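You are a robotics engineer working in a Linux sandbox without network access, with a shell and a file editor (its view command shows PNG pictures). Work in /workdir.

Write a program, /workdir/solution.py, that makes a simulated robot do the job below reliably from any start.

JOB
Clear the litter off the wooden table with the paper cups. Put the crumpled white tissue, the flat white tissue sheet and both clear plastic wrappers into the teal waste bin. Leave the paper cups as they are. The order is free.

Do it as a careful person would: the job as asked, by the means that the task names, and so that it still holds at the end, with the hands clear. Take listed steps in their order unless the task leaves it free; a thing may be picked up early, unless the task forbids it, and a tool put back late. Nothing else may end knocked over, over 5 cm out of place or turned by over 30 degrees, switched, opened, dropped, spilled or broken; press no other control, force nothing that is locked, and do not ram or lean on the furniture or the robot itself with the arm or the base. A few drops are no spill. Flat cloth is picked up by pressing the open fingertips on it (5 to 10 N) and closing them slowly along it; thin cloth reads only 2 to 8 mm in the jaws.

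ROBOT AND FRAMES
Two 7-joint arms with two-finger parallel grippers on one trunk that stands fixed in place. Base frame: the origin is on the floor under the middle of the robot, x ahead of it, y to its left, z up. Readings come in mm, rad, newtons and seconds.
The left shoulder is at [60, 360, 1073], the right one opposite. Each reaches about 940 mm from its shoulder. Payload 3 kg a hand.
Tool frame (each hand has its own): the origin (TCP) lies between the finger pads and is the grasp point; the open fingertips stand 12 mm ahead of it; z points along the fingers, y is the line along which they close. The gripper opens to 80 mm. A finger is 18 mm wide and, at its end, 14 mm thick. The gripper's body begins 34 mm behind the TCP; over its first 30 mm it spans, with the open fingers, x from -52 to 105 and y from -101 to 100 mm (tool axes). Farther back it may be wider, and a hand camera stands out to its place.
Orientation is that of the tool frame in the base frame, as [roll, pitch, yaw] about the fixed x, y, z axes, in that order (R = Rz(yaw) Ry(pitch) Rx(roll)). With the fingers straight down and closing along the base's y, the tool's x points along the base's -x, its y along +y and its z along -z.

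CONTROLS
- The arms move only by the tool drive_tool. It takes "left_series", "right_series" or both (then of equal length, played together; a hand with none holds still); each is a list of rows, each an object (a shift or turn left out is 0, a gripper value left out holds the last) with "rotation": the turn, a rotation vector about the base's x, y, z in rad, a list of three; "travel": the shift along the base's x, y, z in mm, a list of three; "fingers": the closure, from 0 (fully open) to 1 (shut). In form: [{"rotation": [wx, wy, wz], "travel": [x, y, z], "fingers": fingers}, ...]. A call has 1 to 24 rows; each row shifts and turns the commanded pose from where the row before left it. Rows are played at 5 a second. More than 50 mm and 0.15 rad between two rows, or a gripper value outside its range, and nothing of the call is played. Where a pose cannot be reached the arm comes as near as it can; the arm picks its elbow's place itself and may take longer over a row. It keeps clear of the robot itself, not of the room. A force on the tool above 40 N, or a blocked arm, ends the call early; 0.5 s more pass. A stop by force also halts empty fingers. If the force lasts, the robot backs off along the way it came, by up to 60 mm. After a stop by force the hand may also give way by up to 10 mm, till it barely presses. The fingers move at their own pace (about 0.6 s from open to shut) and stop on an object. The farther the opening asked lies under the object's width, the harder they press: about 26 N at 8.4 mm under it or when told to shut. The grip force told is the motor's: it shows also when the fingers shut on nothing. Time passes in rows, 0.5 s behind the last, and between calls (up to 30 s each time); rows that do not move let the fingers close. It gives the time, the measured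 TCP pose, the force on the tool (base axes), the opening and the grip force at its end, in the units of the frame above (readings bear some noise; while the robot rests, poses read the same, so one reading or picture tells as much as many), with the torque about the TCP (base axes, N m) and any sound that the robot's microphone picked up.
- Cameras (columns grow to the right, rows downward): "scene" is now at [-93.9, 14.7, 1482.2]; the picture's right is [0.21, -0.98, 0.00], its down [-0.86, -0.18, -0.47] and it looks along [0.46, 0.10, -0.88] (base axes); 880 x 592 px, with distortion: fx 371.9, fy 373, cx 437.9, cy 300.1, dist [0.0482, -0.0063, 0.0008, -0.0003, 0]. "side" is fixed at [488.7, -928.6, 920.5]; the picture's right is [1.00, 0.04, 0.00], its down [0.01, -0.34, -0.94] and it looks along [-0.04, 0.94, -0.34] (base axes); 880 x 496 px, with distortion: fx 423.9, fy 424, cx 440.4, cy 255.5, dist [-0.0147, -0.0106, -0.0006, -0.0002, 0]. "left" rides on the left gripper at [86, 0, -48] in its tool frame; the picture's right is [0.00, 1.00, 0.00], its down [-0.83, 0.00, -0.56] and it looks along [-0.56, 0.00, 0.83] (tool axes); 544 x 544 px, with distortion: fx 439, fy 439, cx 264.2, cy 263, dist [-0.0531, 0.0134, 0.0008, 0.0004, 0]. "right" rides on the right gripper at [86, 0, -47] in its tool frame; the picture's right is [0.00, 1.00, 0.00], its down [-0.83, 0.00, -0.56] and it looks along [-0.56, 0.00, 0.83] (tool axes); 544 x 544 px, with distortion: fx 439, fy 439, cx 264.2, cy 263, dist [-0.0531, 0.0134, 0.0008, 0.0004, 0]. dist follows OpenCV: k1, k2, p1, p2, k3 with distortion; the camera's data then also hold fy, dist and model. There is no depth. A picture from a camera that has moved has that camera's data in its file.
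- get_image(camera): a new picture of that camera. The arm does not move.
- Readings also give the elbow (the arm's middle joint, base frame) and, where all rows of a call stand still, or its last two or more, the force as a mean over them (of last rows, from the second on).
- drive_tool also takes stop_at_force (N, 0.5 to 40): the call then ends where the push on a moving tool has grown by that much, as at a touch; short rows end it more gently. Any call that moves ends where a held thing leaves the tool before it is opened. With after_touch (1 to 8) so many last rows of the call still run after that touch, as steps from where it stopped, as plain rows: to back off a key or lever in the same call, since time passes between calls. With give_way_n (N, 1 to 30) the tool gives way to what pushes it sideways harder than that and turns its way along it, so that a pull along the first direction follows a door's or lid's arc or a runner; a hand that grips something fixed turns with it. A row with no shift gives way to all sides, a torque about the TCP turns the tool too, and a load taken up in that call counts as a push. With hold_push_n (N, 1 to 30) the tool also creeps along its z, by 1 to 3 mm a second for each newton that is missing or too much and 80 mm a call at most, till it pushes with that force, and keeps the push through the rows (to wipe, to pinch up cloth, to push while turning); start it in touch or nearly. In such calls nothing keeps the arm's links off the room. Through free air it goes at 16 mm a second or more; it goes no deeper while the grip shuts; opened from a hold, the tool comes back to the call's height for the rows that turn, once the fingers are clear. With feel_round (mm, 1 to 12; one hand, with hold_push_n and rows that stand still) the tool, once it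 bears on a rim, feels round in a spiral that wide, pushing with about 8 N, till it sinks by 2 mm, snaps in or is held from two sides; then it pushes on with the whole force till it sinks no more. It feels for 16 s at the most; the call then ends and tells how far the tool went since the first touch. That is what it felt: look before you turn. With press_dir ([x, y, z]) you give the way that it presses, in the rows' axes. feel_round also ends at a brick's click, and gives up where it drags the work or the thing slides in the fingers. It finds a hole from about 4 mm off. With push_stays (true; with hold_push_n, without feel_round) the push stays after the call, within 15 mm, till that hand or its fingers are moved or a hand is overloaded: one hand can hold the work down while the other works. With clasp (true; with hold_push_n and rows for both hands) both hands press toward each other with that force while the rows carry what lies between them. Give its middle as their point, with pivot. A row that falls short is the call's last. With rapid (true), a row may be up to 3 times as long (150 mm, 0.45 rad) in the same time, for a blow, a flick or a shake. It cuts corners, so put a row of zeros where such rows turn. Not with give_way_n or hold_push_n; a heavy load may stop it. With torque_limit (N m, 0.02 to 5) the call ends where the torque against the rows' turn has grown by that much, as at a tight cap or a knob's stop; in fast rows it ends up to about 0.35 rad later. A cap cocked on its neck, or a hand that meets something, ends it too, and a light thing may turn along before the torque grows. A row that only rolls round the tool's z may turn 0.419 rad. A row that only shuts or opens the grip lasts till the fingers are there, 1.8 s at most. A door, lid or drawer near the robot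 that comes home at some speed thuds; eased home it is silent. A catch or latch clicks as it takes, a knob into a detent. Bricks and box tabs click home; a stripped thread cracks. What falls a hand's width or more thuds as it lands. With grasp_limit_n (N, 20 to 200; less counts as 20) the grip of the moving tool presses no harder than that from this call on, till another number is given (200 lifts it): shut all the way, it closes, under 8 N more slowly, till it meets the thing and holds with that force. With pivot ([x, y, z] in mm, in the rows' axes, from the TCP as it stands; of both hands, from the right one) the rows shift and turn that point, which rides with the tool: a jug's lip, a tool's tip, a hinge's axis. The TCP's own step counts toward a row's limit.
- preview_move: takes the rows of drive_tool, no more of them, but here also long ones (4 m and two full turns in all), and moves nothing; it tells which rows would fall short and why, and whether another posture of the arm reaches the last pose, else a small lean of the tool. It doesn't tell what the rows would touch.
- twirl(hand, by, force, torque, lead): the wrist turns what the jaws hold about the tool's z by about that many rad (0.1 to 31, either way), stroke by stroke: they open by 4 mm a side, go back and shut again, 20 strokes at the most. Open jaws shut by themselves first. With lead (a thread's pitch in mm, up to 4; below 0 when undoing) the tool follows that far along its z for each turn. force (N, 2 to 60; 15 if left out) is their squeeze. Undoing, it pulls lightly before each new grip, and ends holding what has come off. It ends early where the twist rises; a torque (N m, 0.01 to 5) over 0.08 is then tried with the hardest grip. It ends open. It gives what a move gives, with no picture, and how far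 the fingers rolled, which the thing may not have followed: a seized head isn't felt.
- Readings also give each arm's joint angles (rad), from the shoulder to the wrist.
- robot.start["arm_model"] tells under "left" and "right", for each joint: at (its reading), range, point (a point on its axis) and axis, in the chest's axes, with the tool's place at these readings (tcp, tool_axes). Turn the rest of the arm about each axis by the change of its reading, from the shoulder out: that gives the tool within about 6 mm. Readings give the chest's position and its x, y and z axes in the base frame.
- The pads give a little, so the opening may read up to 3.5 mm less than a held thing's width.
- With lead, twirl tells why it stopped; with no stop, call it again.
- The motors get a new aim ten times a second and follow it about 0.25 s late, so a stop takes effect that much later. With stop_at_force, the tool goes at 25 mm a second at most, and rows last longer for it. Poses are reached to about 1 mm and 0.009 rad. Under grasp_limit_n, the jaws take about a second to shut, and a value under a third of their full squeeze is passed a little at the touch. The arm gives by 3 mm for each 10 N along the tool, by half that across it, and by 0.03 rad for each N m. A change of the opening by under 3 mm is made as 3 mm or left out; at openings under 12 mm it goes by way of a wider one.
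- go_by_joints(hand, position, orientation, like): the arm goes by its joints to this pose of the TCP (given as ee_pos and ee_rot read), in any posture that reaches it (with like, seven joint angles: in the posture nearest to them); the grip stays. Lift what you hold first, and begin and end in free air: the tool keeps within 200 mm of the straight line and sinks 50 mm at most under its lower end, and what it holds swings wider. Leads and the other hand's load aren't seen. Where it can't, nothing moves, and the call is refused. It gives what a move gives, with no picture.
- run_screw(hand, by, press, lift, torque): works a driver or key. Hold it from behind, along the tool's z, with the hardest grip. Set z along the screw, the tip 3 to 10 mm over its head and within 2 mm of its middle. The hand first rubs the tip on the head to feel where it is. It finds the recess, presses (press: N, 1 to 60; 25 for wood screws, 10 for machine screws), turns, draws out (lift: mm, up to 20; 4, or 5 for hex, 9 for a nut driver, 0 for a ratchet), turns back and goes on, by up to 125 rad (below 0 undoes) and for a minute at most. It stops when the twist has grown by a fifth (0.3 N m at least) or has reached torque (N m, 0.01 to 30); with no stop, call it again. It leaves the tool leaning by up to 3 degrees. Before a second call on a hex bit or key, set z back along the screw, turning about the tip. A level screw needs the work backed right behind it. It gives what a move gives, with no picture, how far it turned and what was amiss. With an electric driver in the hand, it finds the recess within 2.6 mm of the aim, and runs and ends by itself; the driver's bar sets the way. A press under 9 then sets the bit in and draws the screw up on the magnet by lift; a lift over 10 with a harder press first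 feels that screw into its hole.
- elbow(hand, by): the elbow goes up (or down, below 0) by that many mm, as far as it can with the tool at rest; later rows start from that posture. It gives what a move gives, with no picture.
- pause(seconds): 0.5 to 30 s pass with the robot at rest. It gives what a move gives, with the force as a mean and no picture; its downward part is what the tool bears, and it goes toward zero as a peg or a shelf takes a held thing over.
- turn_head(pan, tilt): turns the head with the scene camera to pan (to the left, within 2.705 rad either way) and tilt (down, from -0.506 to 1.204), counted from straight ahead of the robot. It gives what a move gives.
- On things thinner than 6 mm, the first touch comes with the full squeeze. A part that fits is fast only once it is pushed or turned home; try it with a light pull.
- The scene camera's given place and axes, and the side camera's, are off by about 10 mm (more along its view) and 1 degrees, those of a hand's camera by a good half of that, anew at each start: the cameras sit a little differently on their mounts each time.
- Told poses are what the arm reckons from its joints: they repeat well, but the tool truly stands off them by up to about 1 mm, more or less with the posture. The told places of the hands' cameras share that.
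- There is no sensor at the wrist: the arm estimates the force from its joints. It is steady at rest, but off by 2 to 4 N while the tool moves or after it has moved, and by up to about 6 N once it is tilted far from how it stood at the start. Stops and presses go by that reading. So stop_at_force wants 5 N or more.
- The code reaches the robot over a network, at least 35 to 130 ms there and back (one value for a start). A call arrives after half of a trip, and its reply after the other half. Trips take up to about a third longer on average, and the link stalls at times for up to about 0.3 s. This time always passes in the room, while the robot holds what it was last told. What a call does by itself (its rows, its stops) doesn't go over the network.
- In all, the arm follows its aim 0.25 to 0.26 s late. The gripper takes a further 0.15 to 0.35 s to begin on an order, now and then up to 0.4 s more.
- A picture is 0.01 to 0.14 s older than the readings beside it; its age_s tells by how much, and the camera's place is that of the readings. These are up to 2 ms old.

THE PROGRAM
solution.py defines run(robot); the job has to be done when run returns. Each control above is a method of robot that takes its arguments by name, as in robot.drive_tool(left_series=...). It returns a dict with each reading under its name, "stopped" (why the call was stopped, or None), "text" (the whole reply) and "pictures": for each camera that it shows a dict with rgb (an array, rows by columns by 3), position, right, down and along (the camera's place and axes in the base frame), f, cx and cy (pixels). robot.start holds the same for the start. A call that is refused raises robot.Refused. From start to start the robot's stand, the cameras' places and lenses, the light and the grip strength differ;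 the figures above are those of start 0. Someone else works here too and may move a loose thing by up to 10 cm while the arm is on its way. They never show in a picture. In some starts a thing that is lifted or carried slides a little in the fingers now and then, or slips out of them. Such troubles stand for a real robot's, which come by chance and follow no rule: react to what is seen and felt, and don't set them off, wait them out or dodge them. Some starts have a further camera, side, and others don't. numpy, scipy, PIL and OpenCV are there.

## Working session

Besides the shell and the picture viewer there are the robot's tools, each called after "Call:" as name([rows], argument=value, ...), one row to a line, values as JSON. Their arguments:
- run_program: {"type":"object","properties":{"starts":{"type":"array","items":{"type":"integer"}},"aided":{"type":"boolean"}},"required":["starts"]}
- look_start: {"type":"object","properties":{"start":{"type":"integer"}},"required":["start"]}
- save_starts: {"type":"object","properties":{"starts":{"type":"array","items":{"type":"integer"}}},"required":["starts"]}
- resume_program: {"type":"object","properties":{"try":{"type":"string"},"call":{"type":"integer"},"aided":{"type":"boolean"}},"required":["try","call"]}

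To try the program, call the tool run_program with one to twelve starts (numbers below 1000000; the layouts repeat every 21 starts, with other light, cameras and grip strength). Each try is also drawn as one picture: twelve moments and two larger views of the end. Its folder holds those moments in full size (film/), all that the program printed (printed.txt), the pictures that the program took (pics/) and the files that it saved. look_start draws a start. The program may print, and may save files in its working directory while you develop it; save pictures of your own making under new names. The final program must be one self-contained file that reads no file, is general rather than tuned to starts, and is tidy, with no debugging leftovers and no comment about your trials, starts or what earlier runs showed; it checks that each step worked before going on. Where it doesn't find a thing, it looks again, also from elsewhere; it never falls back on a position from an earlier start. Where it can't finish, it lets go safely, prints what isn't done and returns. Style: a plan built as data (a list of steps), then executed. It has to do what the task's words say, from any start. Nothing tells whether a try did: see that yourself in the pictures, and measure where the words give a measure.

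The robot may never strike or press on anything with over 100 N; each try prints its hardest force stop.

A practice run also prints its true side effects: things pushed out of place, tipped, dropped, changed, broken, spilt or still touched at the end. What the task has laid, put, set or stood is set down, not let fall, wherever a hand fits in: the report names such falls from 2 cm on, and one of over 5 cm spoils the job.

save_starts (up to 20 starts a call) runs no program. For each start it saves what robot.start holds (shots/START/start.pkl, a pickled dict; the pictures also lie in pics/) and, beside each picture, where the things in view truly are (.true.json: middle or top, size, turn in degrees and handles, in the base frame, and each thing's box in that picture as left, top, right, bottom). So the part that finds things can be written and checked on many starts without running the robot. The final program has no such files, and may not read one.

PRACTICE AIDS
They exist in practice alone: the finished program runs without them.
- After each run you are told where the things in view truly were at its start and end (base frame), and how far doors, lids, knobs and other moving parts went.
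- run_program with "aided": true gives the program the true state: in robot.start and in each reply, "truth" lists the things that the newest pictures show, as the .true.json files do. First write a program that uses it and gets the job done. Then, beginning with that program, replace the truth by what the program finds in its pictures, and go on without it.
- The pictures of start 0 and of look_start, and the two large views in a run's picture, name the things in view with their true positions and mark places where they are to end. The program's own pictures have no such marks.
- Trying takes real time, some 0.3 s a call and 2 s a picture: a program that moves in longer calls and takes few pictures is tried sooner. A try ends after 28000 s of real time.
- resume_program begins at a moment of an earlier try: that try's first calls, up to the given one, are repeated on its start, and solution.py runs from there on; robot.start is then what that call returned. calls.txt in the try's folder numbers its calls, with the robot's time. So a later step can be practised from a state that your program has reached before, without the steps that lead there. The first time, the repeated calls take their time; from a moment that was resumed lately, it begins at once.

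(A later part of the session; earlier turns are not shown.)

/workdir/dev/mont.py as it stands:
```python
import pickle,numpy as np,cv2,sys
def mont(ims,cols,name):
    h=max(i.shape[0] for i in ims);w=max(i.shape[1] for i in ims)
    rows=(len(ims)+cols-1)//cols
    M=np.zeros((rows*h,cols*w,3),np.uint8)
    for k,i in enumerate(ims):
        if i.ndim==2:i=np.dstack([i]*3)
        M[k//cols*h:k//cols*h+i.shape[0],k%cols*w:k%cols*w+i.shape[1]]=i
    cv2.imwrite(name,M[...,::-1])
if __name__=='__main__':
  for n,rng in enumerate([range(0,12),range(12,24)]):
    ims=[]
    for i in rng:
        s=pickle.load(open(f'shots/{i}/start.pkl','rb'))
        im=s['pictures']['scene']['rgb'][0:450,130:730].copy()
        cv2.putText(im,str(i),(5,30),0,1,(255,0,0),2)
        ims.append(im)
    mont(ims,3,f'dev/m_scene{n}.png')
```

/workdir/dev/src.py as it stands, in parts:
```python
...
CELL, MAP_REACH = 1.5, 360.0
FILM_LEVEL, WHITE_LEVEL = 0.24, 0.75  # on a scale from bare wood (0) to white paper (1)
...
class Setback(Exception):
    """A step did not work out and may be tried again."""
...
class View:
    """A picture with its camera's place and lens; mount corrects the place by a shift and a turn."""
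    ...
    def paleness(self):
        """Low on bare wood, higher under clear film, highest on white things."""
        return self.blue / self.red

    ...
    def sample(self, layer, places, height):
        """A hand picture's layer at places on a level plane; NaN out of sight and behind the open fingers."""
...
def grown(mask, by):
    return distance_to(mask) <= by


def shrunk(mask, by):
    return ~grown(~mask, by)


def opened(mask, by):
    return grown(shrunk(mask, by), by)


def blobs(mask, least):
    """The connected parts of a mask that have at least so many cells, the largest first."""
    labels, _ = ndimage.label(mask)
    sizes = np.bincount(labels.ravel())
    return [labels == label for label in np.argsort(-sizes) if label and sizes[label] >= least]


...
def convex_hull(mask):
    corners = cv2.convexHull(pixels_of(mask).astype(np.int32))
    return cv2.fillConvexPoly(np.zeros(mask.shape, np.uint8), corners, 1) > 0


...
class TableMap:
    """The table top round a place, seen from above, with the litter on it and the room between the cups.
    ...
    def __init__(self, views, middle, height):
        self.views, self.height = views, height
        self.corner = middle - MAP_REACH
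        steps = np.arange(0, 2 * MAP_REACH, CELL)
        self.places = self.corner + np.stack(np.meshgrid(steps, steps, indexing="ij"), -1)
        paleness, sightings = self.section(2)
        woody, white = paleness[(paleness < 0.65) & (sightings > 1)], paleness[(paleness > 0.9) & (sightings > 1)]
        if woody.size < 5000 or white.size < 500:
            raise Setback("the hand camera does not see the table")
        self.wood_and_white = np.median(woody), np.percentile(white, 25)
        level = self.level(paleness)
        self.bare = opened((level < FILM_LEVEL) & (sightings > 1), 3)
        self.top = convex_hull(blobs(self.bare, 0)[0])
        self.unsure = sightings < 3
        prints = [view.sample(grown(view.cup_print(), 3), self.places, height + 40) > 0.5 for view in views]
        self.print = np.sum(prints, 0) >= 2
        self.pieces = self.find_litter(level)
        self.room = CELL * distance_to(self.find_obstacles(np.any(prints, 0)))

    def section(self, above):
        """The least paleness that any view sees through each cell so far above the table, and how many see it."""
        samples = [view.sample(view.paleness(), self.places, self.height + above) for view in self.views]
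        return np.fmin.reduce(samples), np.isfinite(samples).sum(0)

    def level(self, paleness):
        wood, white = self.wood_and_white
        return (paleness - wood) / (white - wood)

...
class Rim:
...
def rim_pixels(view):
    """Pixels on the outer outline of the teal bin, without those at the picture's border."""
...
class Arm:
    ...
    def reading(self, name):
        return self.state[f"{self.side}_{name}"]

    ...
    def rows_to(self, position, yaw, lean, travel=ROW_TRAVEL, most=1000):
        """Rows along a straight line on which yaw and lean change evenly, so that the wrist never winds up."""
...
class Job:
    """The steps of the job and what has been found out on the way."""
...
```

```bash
        closures = 1 - np.linspace(self.reading("gripper_width"), opening, rows + 1)[1:] / FULL_OPENING
        return self.drive([{"fingers": float(np.clip(c, 0, 1))} for c in closures] + [{}, {}], **options)

    def feel_down(self, lowest):
        """Goes down slowly and tells whether the fingers touched something."""
        rows = [{"travel": [0.0, 0.0, -2.5]}] * int((self.position[2] - lowest) / 2.5 + 1)
        return bool(self.drive(rows, stop_at_force=5))

    def picture(self):
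        return self.robot.get_image(camera=self.side)["pictures"][self.side]

    def look_at(self, target, looks):
        """Pictures of a place, one for each way to look that can be reached, if need be from nearer the shoulder."""
        inward = np.r_[LEFT_SHOULDER - target[:2], 0.0] / np.linalg.norm(LEFT_SHOULDER - target[:2])
        pictures = []
        for yaw, lean, distance in looks:
            ideal = target - pointing(yaw, lean).apply(CAMERA_PLACE + distance * CAMERA_AXIS)
            places = (ideal + shift * inward for shift in (0, 60, -60, 120, -120, 180))
            place = next((place for place in places if self.reaches(place, yaw, lean)), None)
            if place is not None:
                self.move(place, yaw, lean)
                pictures.append(self.picture())
        return pictures


# ----------------------------------------------------------------------------------------- the job

class Job:
    """The steps of the job and what has been found out on the way."""

    def __init__(self, robot):
        self.robot = robot
        self.arm = Arm(robot, "left")
        self.mount = np.zeros(6)
        self.table_height = USUAL_TABLE
        self.touch_height = None    # of the TCP when the fingertips are on the table, once felt
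        self.spots = []             # places from which to map the table, the likeliest first
        self.focus = None           # the middle of the litter as it was last seen
        self.table = None           # the newest map, as long as nothing has been touched since
        self.rim = None
        self.grasp = None           # the grasp under way
        self.missed = []            # grasps that brought nothing to the bin

    def make_room(self):
        for arm in (Arm(self.robot, "right"), self.arm):
            arm.move(REST[arm.side], 0.0)
        self.arm.set_opening(FULL_OPENING)

    def head_views(self):
        """Views of the head camera, one head pose after the other."""
        self.arm.move(REST["left"], 0.0)
        for pan, tilt in HEAD_POSES:
            self.robot.turn_head(pan=pan, tilt=tilt)
            yield View(self.robot.get_image(camera="scene")["pictures"]["scene"])

    def find_bin(self):
        for view in self.head_views():
            for teal in blobs(opened(view.teal(), 1), 200)[:2]:
                if self.measure_rim(view.onto(pixels_of(teal), USUAL_BIN).mean(0)):
                    return
            self.arm.move(REST["left"], 0.0)
        raise NotFound("no teal bin is to be seen")

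    def measure_rim(self, near):
        pictures = self.arm.look_at(np.r_[near, USUAL_BIN], BIN_LOOKS)
        rim = fit_rim([View(picture, self.mount) for picture in pictures])
        self.rim = rim or self.rim
        return rim is not None

    def find_table(self):
        for view in self.head_views():
            litter, spots = table_spots(view, self.table_height)
            if spots:
                break
        else:
            raise NotFound("no table with paper cups is to be seen")
        self.focus = spots[0] if litter is None else litter
        self.spots = [self.focus] + sorted(spots, key=lambda spot: np.linalg.norm(spot - self.focus))[:5]
        pictures = self.table_pictures(self.focus)
        self.mount, height = calibrate(pictures)
        views = [View(picture, self.mount) for picture in pictures]
        rough = TableMap(views, self.focus, height)
        wood = rough.places[shrunk(rough.bare, 8)][::4]
        self.table_height, _ = sharpest_height(views, wood, height + np.arange(-20, 12))
        self.table = TableMap(views, self.focus, self.table_height)

    def table_pictures(self, spot):
        pictures = self.arm.look_at(np.r_[spot, self.table_height], TABLE_LOOKS)
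        if len(pictures) < 3:
            raise Setback("the hand cannot look at the table from enough sides")
        return pictures

    def maps(self):
        """Maps of the table: the newest one if it still holds, else a new one, then more from elsewhere."""
        if self.table:
            yield self.table
        for spot in [self.focus] + self.spots:
            if self.table and np.linalg.norm(spot - self.table.corner - MAP_REACH) < 40:
                continue
            try:
                self.table = TableMap([View(p, self.mount) for p in self.table_pictures(spot)], spot, self.table_height)
            except Setback:
                continue
            yield self.table

    def choose_grasp(self, kinds):
        """A fresh grasp within reach on a piece of these kinds: on the tallest one, else the largest."""
        seen = False
        for table in self.maps():
            if table.pieces:
                middles = np.array([piece.middle for piece in table.pieces])
                self.focus = (middles.min(0) + middles.max(0)) / 2
            pieces = [piece for piece in table.pieces if piece.kind in kinds]
            for piece in sorted(pieces, key=lambda piece: (piece.flat, -piece.cells.sum())):
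                seen, tried = True, list(self.missed)
                for grasp in ranked_grasps(table, piece):
                    if len(tried) > len(self.missed) + 12:
                        break
                    if any(grasp.resembles(other) for other in tried):
                        continue
                    if self.arm.reaches(np.r_[grasp.place, self.table_height + FINGERTIP], grasp.yaw):
                        return grasp
                    tried.append(grasp)
        raise NotFound("the hand cannot get at it" if seen else "it is not to be seen on the table")

    def bin_piece(self, *kinds):
        grasp = self.choose_grasp(kinds)
        table, self.table = self.table, None
        for above in (APPROACH, HOVER):
            self.arm.move(np.r_[grasp.place, self.table_height + above], grasp.yaw)
        if not table.still_shows(View(self.arm.picture(), self.mount), grasp.piece):
            raise Setback("the piece no longer lies where it was seen")
        self.grasp = grasp
        self.missed.append(grasp)
        self.pick_up(grasp)
        self.drop_in_bin(table)
        self.grasp, self.missed = None, []

    def pick_up(self, grasp):
        arm = self.arm
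        touch = self.touch_height or self.table_height + FINGERTIP
        arm.set_opening(grasp.opening)
        arm.move(np.r_[grasp.place, touch + max(grasp.piece.height, 10) + 12], grasp.yaw, travel=20)
        if not arm.feel_down(touch - 10):
            raise Setback("the fingers did not meet the table")
        if arm.position[2] > touch + 8:
            raise Setback("a finger landed on something")
        if grasp.piece.flat:
            self.touch_height = arm.position[2]
            arm.set_opening(0, rows=14, hold_push_n=6)
        else:
            arm.move_to_height(max(touch + 3, arm.position[2]))
            for opening in (36, 26, 16, 0):
                arm.set_opening(opening, rows=4)
                if arm.reading("grip_force") > 10:
                    break
        self.check_hold("the fingers closed on nothing")
        arm.move_to_height(self.table_height + CARRY, travel=15)
        self.check_hold("the piece slipped out when it was lifted")

    def check_hold(self, complaint):
        if not self.arm.holding:
            raise Setback(complaint)

    def drop_in_bin(self, table):
        arm = self.arm
        carry = self.table_height + CARRY
        arm.move(np.r_[self.rim.middle, carry], 0.0)
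        self.check_hold("the piece slipped out on the way")
        if not self.sight_rim() and not self.measure_rim(self.rim.middle):
            raise Setback("the bin is no longer to be seen")
        try:
            arm.move(np.r_[self.rim.middle, carry], 0.0)
            arm.move_to_height(self.release_height(table))
            if self.sight_rim() and not self.over_bin(0.2):
                arm.move(np.r_[self.rim.middle, max(arm.position[2], self.release_height(table))], 0.0)
        except Setback:
            if not self.over_bin(0.4):
                raise
        arm.set_opening(FULL_OPENING, rows=3)
        arm.set_opening(0)
        stuck = arm.holding
        arm.set_opening(FULL_OPENING)
        if stuck:
            raise Setback("the piece stayed between the fingers")
        arm.move_to_height(carry)

    def sight_rim(self):
        """Updates the bin's place from where the hand is, and tells whether it could."""
        rim = fit_rim([View(self.arm.picture(), self.mount)], self.rim)
        self.rim = rim or self.rim
        return rim is not None

    def over_bin(self, share):
        return np.linalg.norm(self.arm.position[:2] - self.rim.middle) < share * self.rim.radius

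    def release_height(self, table):
        """As low over the bin as the arm gets; the hand stays above the table unless it fits beside it."""
        carry = self.table_height + CARRY
        if np.linalg.norm(table.places[table.top] - self.rim.middle, axis=1).min() < 135:
            return carry
        heights = np.arange(self.rim.height + 60, carry, 20)
        return next((z for z in heights if self.arm.reaches(np.r_[self.rim.middle, z - 10], 0.0)), carry)

    def clear_leftovers(self):
        """Looks the table over with both cameras and bins whatever still lies there."""
        for _ in range(4):
            litter, _ = table_spots(next(self.head_views()), self.table_height)
            for self.focus in self.spots[:1] + ([] if litter is None else [litter]):
                self.table = None
                table = next(self.maps(), None)
                if table is None:
                    raise Setback("the table could not be looked over")
                if table.pieces:
                    self.bin_piece(WRAPPER, TISSUE)
                    break
            else:
                return
        raise Setback("litter is still on the table")

    def let_go(self):
        """Frees the hand: what it holds goes into the bin if it is there, else back onto the table."""
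        arm, grasp = self.arm, self.grasp
        carry = self.table_height + CARRY
        self.grasp = self.table = None
        if grasp and arm.holding and not self.over_bin(0.4):
            arm.move_to_height(max(arm.position[2], carry))
            arm.move(np.r_[grasp.place, carry], grasp.yaw)
            arm.move_to_height(self.table_height + FINGERTIP + 10, travel=15)
        low = grasp and arm.position[2] < carry - 10
        if low:
            arm.set_opening(grasp.opening)
        if arm.position[2] < carry - 10:
            arm.move_to_height(carry, travel=25)
        arm.set_opening(FULL_OPENING)

    def withdraw(self):
        self.let_go()
        self.arm.move(REST["left"], 0.0)


@dataclass(frozen=True)
class Step:
    """What to do, how often to try it, and whether the later steps depend on it."""
    task: str
    action: Callable
    arguments: tuple = ()
    tries: int = 3
    vital: bool = False


PLAN = [
    Step("move the arms out of the head camera's way", Job.make_room, vital=True),
    Step("find the bin", Job.find_bin, vital=True),
    Step("find and measure the table", Job.find_table, vital=True),
    Step("put one wrapper into the bin", Job.bin_piece, (WRAPPER,), tries=6),
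    Step("put the other wrapper into the bin", Job.bin_piece, (WRAPPER,), tries=6),
    Step("put the crumpled tissue into the bin", Job.bin_piece, (TISSUE,), tries=6),
    Step("put the flat tissue into the bin", Job.bin_piece, (TISSUE,), tries=6),
    Step("make sure that no litter is left", Job.clear_leftovers),
]
LAST_STEP = Step("draw the hand back", Job.withdraw)


def execute(job, step):
    """Carries out a step, freeing the hand after every setback, and tells whether it worked."""
    for _ in range(step.tries):
        try:
            step.action(job, *step.arguments)
            print(f"Done: {step.task}.")
            return True
        except (Setback, job.robot.Refused) as trouble:
            print(f"Setback ({step.task}): {trouble}.")
            try:
                job.let_go()
            except (Setback, job.robot.Refused) as hindrance:
                print(f"Setback (let go): {hindrance}.")
            if isinstance(trouble, NotFound):
                break
    return False


def run(robot):
    job = Job(robot)
    undone = []
    for index, step in enumerate(PLAN):
        if not execute(job, step):
            undone += PLAN[index:] if step.vital else [step]
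            if step.vital:
                break
    if not execute(job, LAST_STEP):
        undone.append(LAST_STEP)
    for step in undone:
        print(f"Not done: {step.task}.")
E
cd /workdir/dev; cat > off.py <<'E'
import sys,time,numpy as np,cv2
from load import pics
from mont import mont
import src as S
def draw(T,grasps=()):
    v=T.views
    im=np.zeros(T.top.shape+(3,),np.uint8)
    lv=T.level(T.section(2)[0]);g=np.nan_to_num(np.clip(lv*160+40,0,255)).astype(np.uint8)
    im[:]=g[...,None];im[T.room==0]=im[T.room==0]//2+np.array([110,0,0],np.uint8);im[T.print]=(255,0,255)
    im[T.unsure]=(im[T.unsure]*.6).astype(np.uint8)
    def out(m,c): cv2.drawContours(im,cv2.findContours(m.astype(np.uint8),cv2.RETR_LIST,cv2.CHAIN_APPROX_NONE)[0],-1,c,1)
    out(T.top,(255,160,0))
    for p in T.pieces: out(p.cells,(0,255,255) if p.kind=='wrapper' else (0,255,0) if p.flat else (0,80,255))
    for G in grasps:
        ax=S.pointing(G.yaw).as_matrix()[:2,:2].T;h=G.opening/2
        for k,(a,b,c,d) in enumerate([(-9,9,h,h+14),(-9,9,-h-14,-h)]+list(S.HAND_OUTLINE)):
            q=(G.place+np.array([[a,c],[a,d],[b,d],[b,c]])@ax-T.corner)/S.CELL
            if k<2 or G.piece.kind=='wrapper': cv2.polylines(im,[np.round(q[:,::-1]).astype(np.int32)],True,(255,255,0) if k<2 else (120,120,0),1)
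    return im[::-1,::-1].copy()
if __name__=='__main__':
  ims=[]
  for s in [11,12,13,14,15,16,22,24]:
    P=pics(f'008_start{s}');t=time.time()
    lit,spots=S.table_spots(S.View(pics(f'008_start{s}','scene')[1]),730)
    m,h=S.calibrate(P[1:5]);V=[S.View(p,m) for p in P[1:5]]
    R=S.TableMap(V,lit,h);z,a=S.sharpest_height(V,R.places[S.shrunk(R.bare,8)][::4],h+np.arange(-20,12))
    t1=time.time();T=S.TableMap(V,lit,z);t2=time.time()
    G=[(S.ranked_grasps(T,p)+[None])[0] for p in T.pieces];t3=time.time()
    rim=S.fit_rim([S.View(p,m) for p in P[5:7]])
    print(s,lit.round(),len(spots),'z',round(h,1),round(z,1),round(a,2),np.round(T.wood_and_white,2),[(p.kind[0],p.middle.round().tolist(),int(p.height),int(p.cells.sum()*2.25)) for p in T.pieces],rim and (rim.middle.round(),round(rim.height),round(rim.radius)),np.round([t1-t,t2-t1,t3-t2],1))
    ims.append(draw(T,[g for g in G if g]))
  mont(ims,4,'o.png')
E
python off.py
```

```text
11 [564. 116.] 10 z 711.8 708.8 0.62 [0.4  1.09] [('t', [648.0, 147.0], 3, 10759), ('t', [532.0, 72.0], 27, 5305), ('w', [542.0, 210.0], 0, 4101), ('w', [686.0, 223.0], 0, 1849)] (array([ 346., -172.]), 335, 130) [1.6 0.9 1.1]
12 [609. 163.] 10 z 710.7 708.7 0.51 [0.39 1.1 ] [('t', [647.0, 146.0], 3, 11367), ('t', [526.0, 71.0], 27, 5530), ('w', [538.0, 214.0], 0, 4252), ('w', [687.0, 223.0], 0, 1829)] (array([ 344., -170.]), 333, 133) [1.8 0.9 1.3]
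13 [591. 143.] 11 z 712.3 711.3 0.56 [0.42 1.17] [('t', [648.0, 145.0], 3, 11283), ('t', [527.0, 69.0], 30, 5566), ('w', [540.0, 212.0], 0, 4290), ('w', [689.0, 221.0], 0, 1851)] (array([ 344., -174.]), 321, 137) [1.6 0.8 1.3]
14 [592. 152.] 11 z 714.4 713.4 0.56 [0.43 1.22] [('t', [649.0, 147.0], 3, 11445), ('t', [529.0, 71.0], 27, 5751), ('w', [541.0, 214.0], 0, 4347), ('w', [689.0, 224.0], 0, 1917)] (array([ 346., -171.]), 326, 137) [1.5 0.9 1.3]
15 [584. 139.] 10 z 712.0 711.0 0.52 [0.39 1.12] [('t', [648.0, 146.0], 3, 10597), ('t', [530.0, 73.0], 24, 5141), ('w', [542.0, 211.0], 0, 4054), ('w', [687.0, 221.0], 0, 1845)] (array([ 342., -173.]), 322, 134) [1.6 0.8 1.2]
16 [607. 158.] 11 z 714.2 711.2 0.4 [0.37 1.11] [('t', [649.0, 147.0], 3, 10849), ('t', [530.0, 74.0], 24, 5343), ('w', [543.0, 212.0], 0, 4113), ('w', [688.0, 222.0], 0, 1865)] (array([ 345., -173.]), 321, 134) [1.9 0.8 1.2]
22 [577.  92.] 10 z 714.3 712.3 0.5 [0.39 1.11] [('t', [649.0, 95.0], 3, 11045), ('t', [530.0, 21.0], 27, 5460), ('w', [542.0, 161.0], 0, 4279), ('w', [688.0, 171.0], 0, 1878)] (array([ 346., -224.]), 327, 134) [1.5 0.8 1.3]
24 [620. 138.] 12 z 708.9 708.9 0.57 [0.39 1.11] [('t', [699.0, 143.0], 3, 11556), ('t', [575.0, 70.0], 27, 5658), ('w', [590.0, 213.0], 0, 4380), ('w', [741.0, 221.0], 0, 1955)] (array([ 393., -171.]), 340, 133) [1.6 0.9 1.4]
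```

View /workdir/dev/o.png

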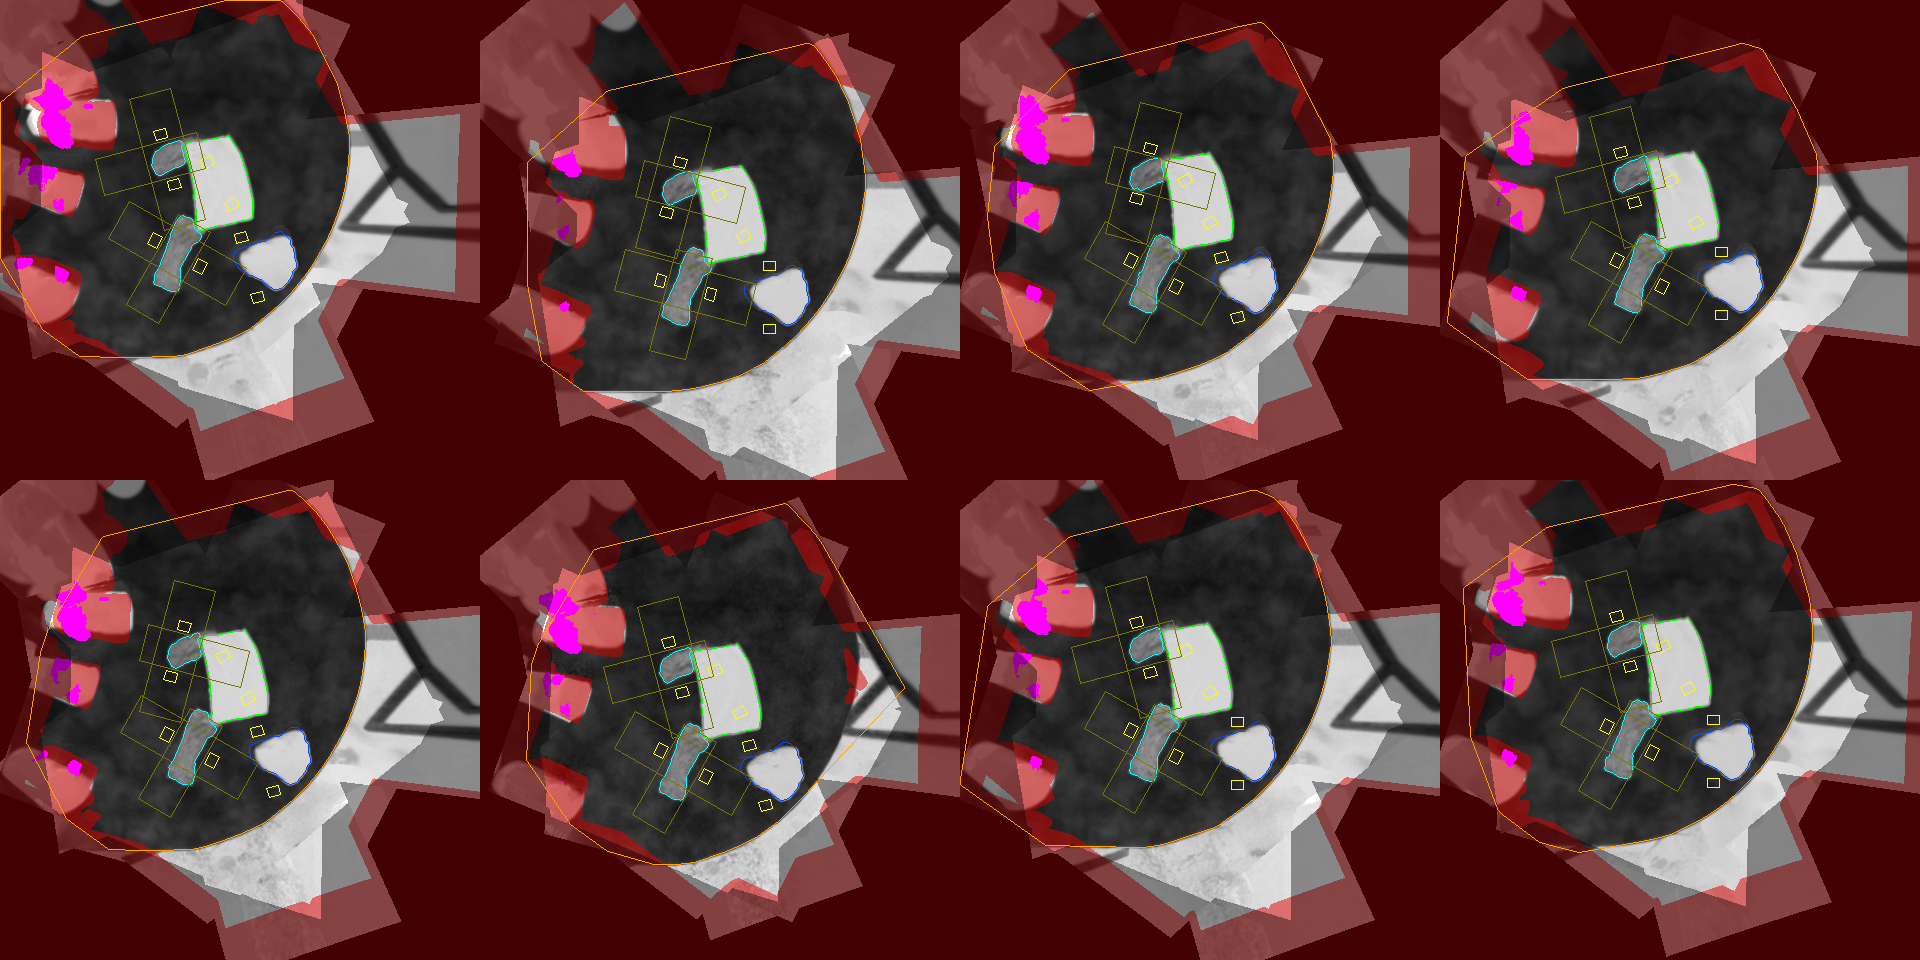

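```bash
cd /workdir/dev; python - <<'E'
s=open('src.py').read()
s=s.replace("""        self.bare = opened((level < FILM_LEVEL) & (sightings > 1), 3)
        self.top = convex_hull(blobs(self.bare, 0)[0])
""","""        wood = (level < FILM_LEVEL) & (sightings > 1)
        expanses = blobs(opened(wood, 18 / CELL), 5000)
        if not expanses:
            raise Setback("the hand camera does not see the table")
        self.bare = expanses[0]
        self.top = convex_hull(wood & grown(self.bare, 8 / CELL))
""")
open('src.py','w').write(s)
E
cat > t.py <<'E'
import glob,pickle,numpy as np,cv2,src as S
from mont import mont
ims=[]
for run in sorted(glob.glob('../runs/00[67]_start*')):
    out=[]
    for f in sorted(glob.glob(run+'/p*_over.pkl')+glob.glob(run+'/p*_bin.pkl')):
        p=pickle.load(open(f,'rb'));c=np.array(p['state']['left_ee_pos'][:2])
        v=S.View(p);r=S.fit_rim([v],S.Rim(c+[50,-60],328,134))
        out.append(f[-8:-4].strip('_')[0]+('None' if r is None else str((r.middle-c).round().astype(int).tolist())))
        if run.endswith(('start10','start7')):
            im=p['rgb'].copy();px=S.rim_pixels(v).astype(int);im[px[:,1],px[:,0]]=(255,0,0);ims.append(cv2.resize(im,None,fx=.45,fy=.45,interpolation=cv2.INTER_AREA))
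    print(run[-11:],*out)
mont(ims,8,'o.png')
E
python t.py
cat > shim.py <<'E'


# ---- development shim
import pickle as _pk, time as _t
_LOG=open('log.txt','w')
def _log(*a): print(*a,file=_LOG,flush=True)
_d=Arm.drive
def _drive(s,rows,**o):
    r=_d(s,rows,**o);_log(s.side[0],s.state['clock'],len(rows),o,s.position,round(s.yaw,2),'F',s.reading('wrist_force'),'w',s.reading('gripper_width'),s.reading('grip_force'),r,s.state.get('sound',''));return r
Arm.drive=_drive
_r=Arm.reaches
def _reaches(s,p,y,l=0.):
    t=s.robot.preview_move(**{s.side+'_series':s.rows_to(p,y,l,most=24)})['text'];ok='would fall short' not in t
    _log('  preview',np.round(p),round(y,2),l,ok,t[:160].replace('\n',' '));return ok
Arm.reaches=_reaches
_n=[0]
_i=TableMap.__init__
def _init(s,*a):
    _i(s,*a);_log('MAP',np.round(a[1]),s.height,[(p.kind[0],p.middle.round().tolist(),int(p.height),int(p.cells.sum()*2.25)) for p in s.pieces])
TableMap.__init__=_init
_c=Job.choose_grasp
def _choose(s,k):
    g=_c(s,k);_log('GRASP',g.piece.kind,g.place.round(),round(g.yaw,2),g.opening);_n[0]+=1
    T=s.table;lv=T.level(T.section(2)[0])
    _pk.dump(dict(level=lv.astype(np.float16),room=T.room==0,top=T.top,unsure=T.unsure,corner=T.corner,pieces=[(p.kind,p.flat,p.cells) for p in T.pieces],grasp=(g.place,g.yaw,g.opening)),open(f'g{_n[0]:02d}.pkl','wb'));return g
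Job.choose_grasp=_choose
_s=TableMap.still_shows
def _still(s,v,p):
    l=s.level(v.sample(v.paleness(),s.places[shrunk(p.cells,2)],s.height+p.height/2));r=_s(s,v,p)
    _log('STILL',r,np.isfinite(l).mean().round(2),np.nanpercentile(l,[2,15,50]).round(2));return r
TableMap.still_shows=_still
_f=fit_rim
def fit_rim(v,k=None):
    r=_f(v,k);_log('RIM',r);return r
_cal=calibrate
def calibrate(p):
    r=_cal(p);_log('CAL',r[0][:3].round(1),np.degrees(r[0][3:]).round(2),r[1]);return r
E
cat src.py shim.py > ../solution.py
```

```text
/006_start1 o[1, -4] b[-7, -3] o[2, -3] b[-8, -5] o[1, -4] b[-7, -4] o[2, -4] b[-9, -6]
/006_start2 o[-11, -11] b[-1, -9] o[-15, -10] b[-7, 0] o[-11, -10] b[-3, -8]
007_start10 o[0, -4] b[-2, -3] o[2, -4] b[-1, -4] o[1, -4] b[0, -5] o[-2, -2] b[-1, -3]
/007_start3 o[3, -13] b[10, -8] o[1, -12] b[8, -6] o[2, -12] b[11, -11]
/007_start4 o[2, -13] b[9, -8] o[1, -13] b[7, -7] o[1, -11] b[5, -6] o[1, -12] b[8, -5]
/007_start5 o[3, -3] b[2, 0] o[3, -2] b[1, -1] o[4, -3] b[0, -2]
/007_start6 o[7, -4] b[7, -3] o[8, -4] b[6, -2] o[8, -3] b[7, -4]
/007_start7 o[6, -3] b[14, -6] o[5, -4] b[13, -5] o[6, -3] b[12, -5] o[5, -6] b[16, -3]
/007_start8 o[2, -5] b[3, -6] o[2, -7] b[3, -7] o[2, -6] b[2, -7]
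/007_start9 o[1, 2] b[0, 2] o[1, 1] b[0, 2] o[1, 1] b[0, 1]
```

View /workdir/dev/o.png

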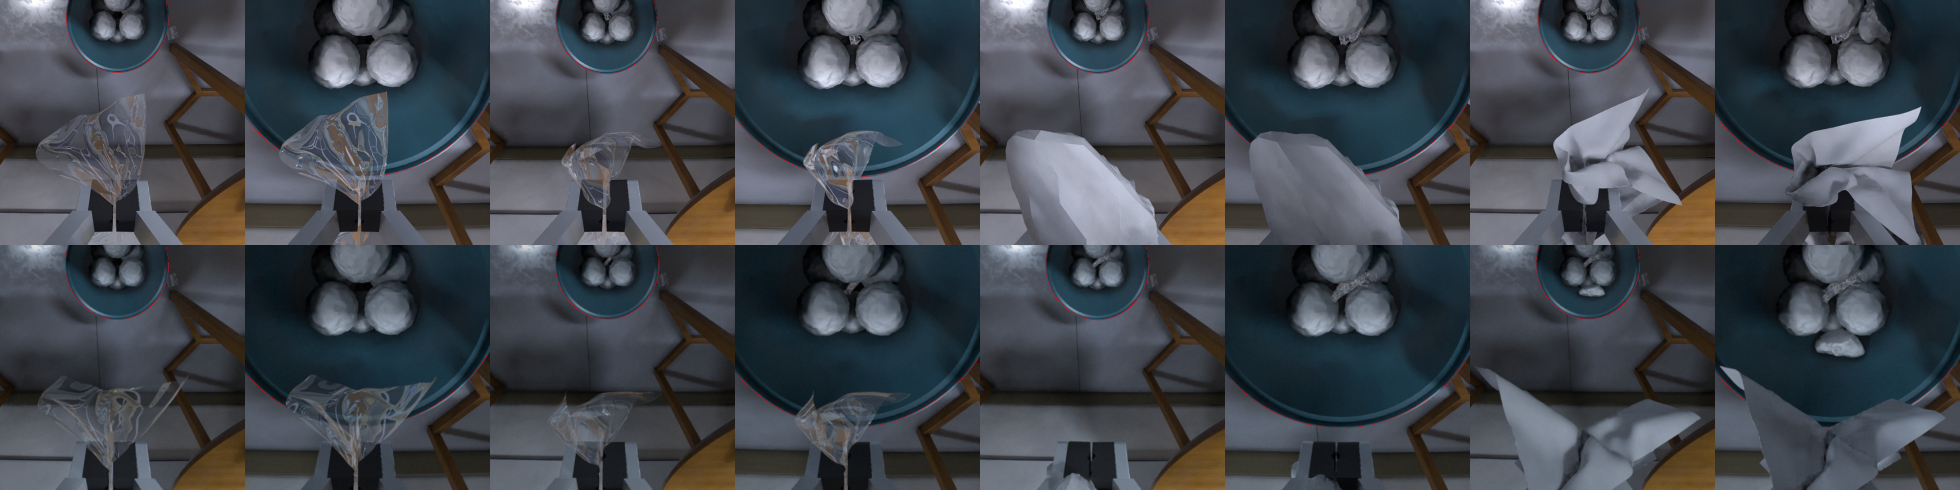

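Call:
run_program(starts=[40,42,43])

```text
start 40: the program ran to its end; ended at 267 s after 189 calls; force stops 0; side effects: none; picture: runs/009_start40/film.png
truly, at the start (base frame, mm): crumpled tissue middle [528.0, 73.0, 726.0]; teal waste bin middle [345.0, -172.0, 165.0], turned -90.0 degrees; clear plastic wrapper middle [541.0, 212.0, 715.0], its own corners [[497.0, 254.0, 724.0], [480.0, 212.0, 711.0], [578.0, 163.0, 718.0], [602.0, 202.0, 716.0]], 79% lying open; tissue sheet middle [651.0, 145.0, 714.0], its own corners [[576.0, 180.0, 711.0], [593.0, 95.0, 722.0], [721.0, 131.0, 720.0], [710.0, 198.0, 710.0]], 90% lying open; clear plastic wrapper middle [695.0, 210.0, 719.0], its own corners [[687.0, 253.0, 726.0], [654.0, 238.0, 725.0], [700.0, 160.0, 722.0], [721.0, 176.0, 713.0]], 73% lying open; paper cup middle [493.0, 414.0, 743.0], turned 153.0 degrees; paper cup middle [495.0, 418.0, 742.0], turned 153.0 degrees; paper cup middle [498.0, 423.0, 742.0], turned 153.0 degrees; paper cup middle [501.0, 428.0, 741.0], turned 153.0 degrees; paper cup middle [646.0, 404.0, 741.0], turned -22.0 degrees; paper cup middle [548.0, 532.0, 758.0], turned -56.0 degrees; paper cup middle [548.0, 532.0, 753.0], turned -56.0 degrees; paper cup middle [741.0, 349.0, 743.0], turned 9.0 degrees; paper cup middle [655.0, 488.0, 742.0], turned -117.0 degrees; paper cup middle [741.0, 355.0, 743.0], turned 144.0 degrees; paper cup middle [741.0, 360.0, 742.0], turned 144.0 degrees
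truly, at the end (base frame, mm): 
Done: move the arms out of the head camera's way.
Done: find the bin.
Done: find and measure the table.
Done: put one wrapper into the bin.
Done: put the other wrapper into the bin.
Done: put the crumpled tissue into the bin.
Done: put the flat tissue into the bin.
Done: make sure that no litter is left.
Done: draw the hand back.

start 42: the program ran to its end; ended at 268 s after 191 calls; force stops 0; side effects: none; picture: runs/009_start42/film.png
truly, at the start (base frame, mm): crumpled tissue middle [578.0, 72.0, 726.0]; teal waste bin middle [395.0, -172.0, 165.0], turned -90.0 degrees; clear plastic wrapper middle [592.0, 212.0, 715.0], its own corners [[547.0, 254.0, 724.0], [530.0, 212.0, 711.0], [628.0, 163.0, 718.0], [652.0, 202.0, 716.0]], 79% lying open; tissue sheet middle [701.0, 145.0, 714.0], its own corners [[626.0, 180.0, 711.0], [643.0, 94.0, 722.0], [771.0, 131.0, 720.0], [760.0, 198.0, 710.0]], 90% lying open; clear plastic wrapper middle [745.0, 210.0, 719.0], its own corners [[737.0, 253.0, 726.0], [704.0, 237.0, 725.0], [750.0, 160.0, 722.0], [771.0, 176.0, 713.0]], 73% lying open; paper cup middle [543.0, 414.0, 743.0], turned 153.0 degrees; paper cup middle [545.0, 418.0, 742.0], turned 153.0 degrees; paper cup middle [548.0, 423.0, 742.0], turned 153.0 degrees; paper cup middle [551.0, 428.0, 741.0], turned 153.0 degrees; paper cup middle [598.0, 532.0, 758.0], turned -56.0 degrees; paper cup middle [598.0, 532.0, 753.0], turned -56.0 degrees; paper cup middle [696.0, 404.0, 741.0], turned -22.0 degrees; paper cup middle [585.0, 616.0, 764.0], turned -33.0 degrees; paper cup middle [705.0, 488.0, 742.0], turned -117.0 degrees; paper cup middle [585.0, 616.0, 758.0], turned -56.0 degrees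; paper cup middle [713.0, 484.0, 742.0], turned 80.0 degrees
truly, at the end (base frame, mm): 
Done: move the arms out of the head camera's way.
Done: find the bin.
Done: find and measure the table.
Done: put one wrapper into the bin.
Done: put the other wrapper into the bin.
Done: put the crumpled tissue into the bin.
Done: put the flat tissue into the bin.
Done: make sure that no litter is left.
Done: draw the hand back.

start 43: the program ran to its end; ended at 250 s after 171 calls; force stops 0; side effects: none; picture: runs/009_start43/film.png
truly, at the start (base frame, mm): crumpled tissue middle [528.0, 22.0, 726.0]; teal waste bin middle [345.0, -222.0, 165.0], turned -90.0 degrees; clear plastic wrapper middle [542.0, 162.0, 715.0], its own corners [[497.0, 204.0, 724.0], [480.0, 162.0, 711.0], [578.0, 113.0, 718.0], [602.0, 152.0, 716.0]], 79% lying open; tissue sheet middle [651.0, 95.0, 714.0], its own corners [[576.0, 130.0, 711.0], [593.0, 44.0, 722.0], [721.0, 81.0, 720.0], [710.0, 148.0, 710.0]], 90% lying open; clear plastic wrapper middle [695.0, 160.0, 719.0], its own corners [[687.0, 203.0, 726.0], [654.0, 187.0, 725.0], [700.0, 110.0, 722.0], [721.0, 126.0, 713.0]], 73% lying open; paper cup middle [493.0, 364.0, 743.0], turned 153.0 degrees; paper cup middle [495.0, 368.0, 742.0], turned 153.0 degrees; paper cup middle [498.0, 373.0, 742.0], turned 153.0 degrees; paper cup middle [501.0, 378.0, 741.0], turned 153.0 degrees; paper cup middle [646.0, 354.0, 741.0], turned -22.0 degrees; paper cup middle [548.0, 482.0, 758.0], turned -56.0 degrees; paper cup middle [548.0, 482.0, 753.0], turned -56.0 degrees; paper cup middle [655.0, 438.0, 742.0], turned -117.0 degrees; paper cup middle [680.0, 504.0, 795.0], turned -175.0 degrees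; paper cup middle [663.0, 434.0, 742.0], turned 80.0 degrees; paper cup middle [681.0, 509.0, 794.0], turned -74.0 degrees
truly, at the end (base frame, mm): 
Done: move the arms out of the head camera's way.
Done: find the bin.
Done: find and measure the table.
Done: put one wrapper into the bin.
Done: put the other wrapper into the bin.
Done: put the crumpled tissue into the bin.
Done: put the flat tissue into the bin.
Done: make sure that no litter is left.
Done: draw the hand back.
```

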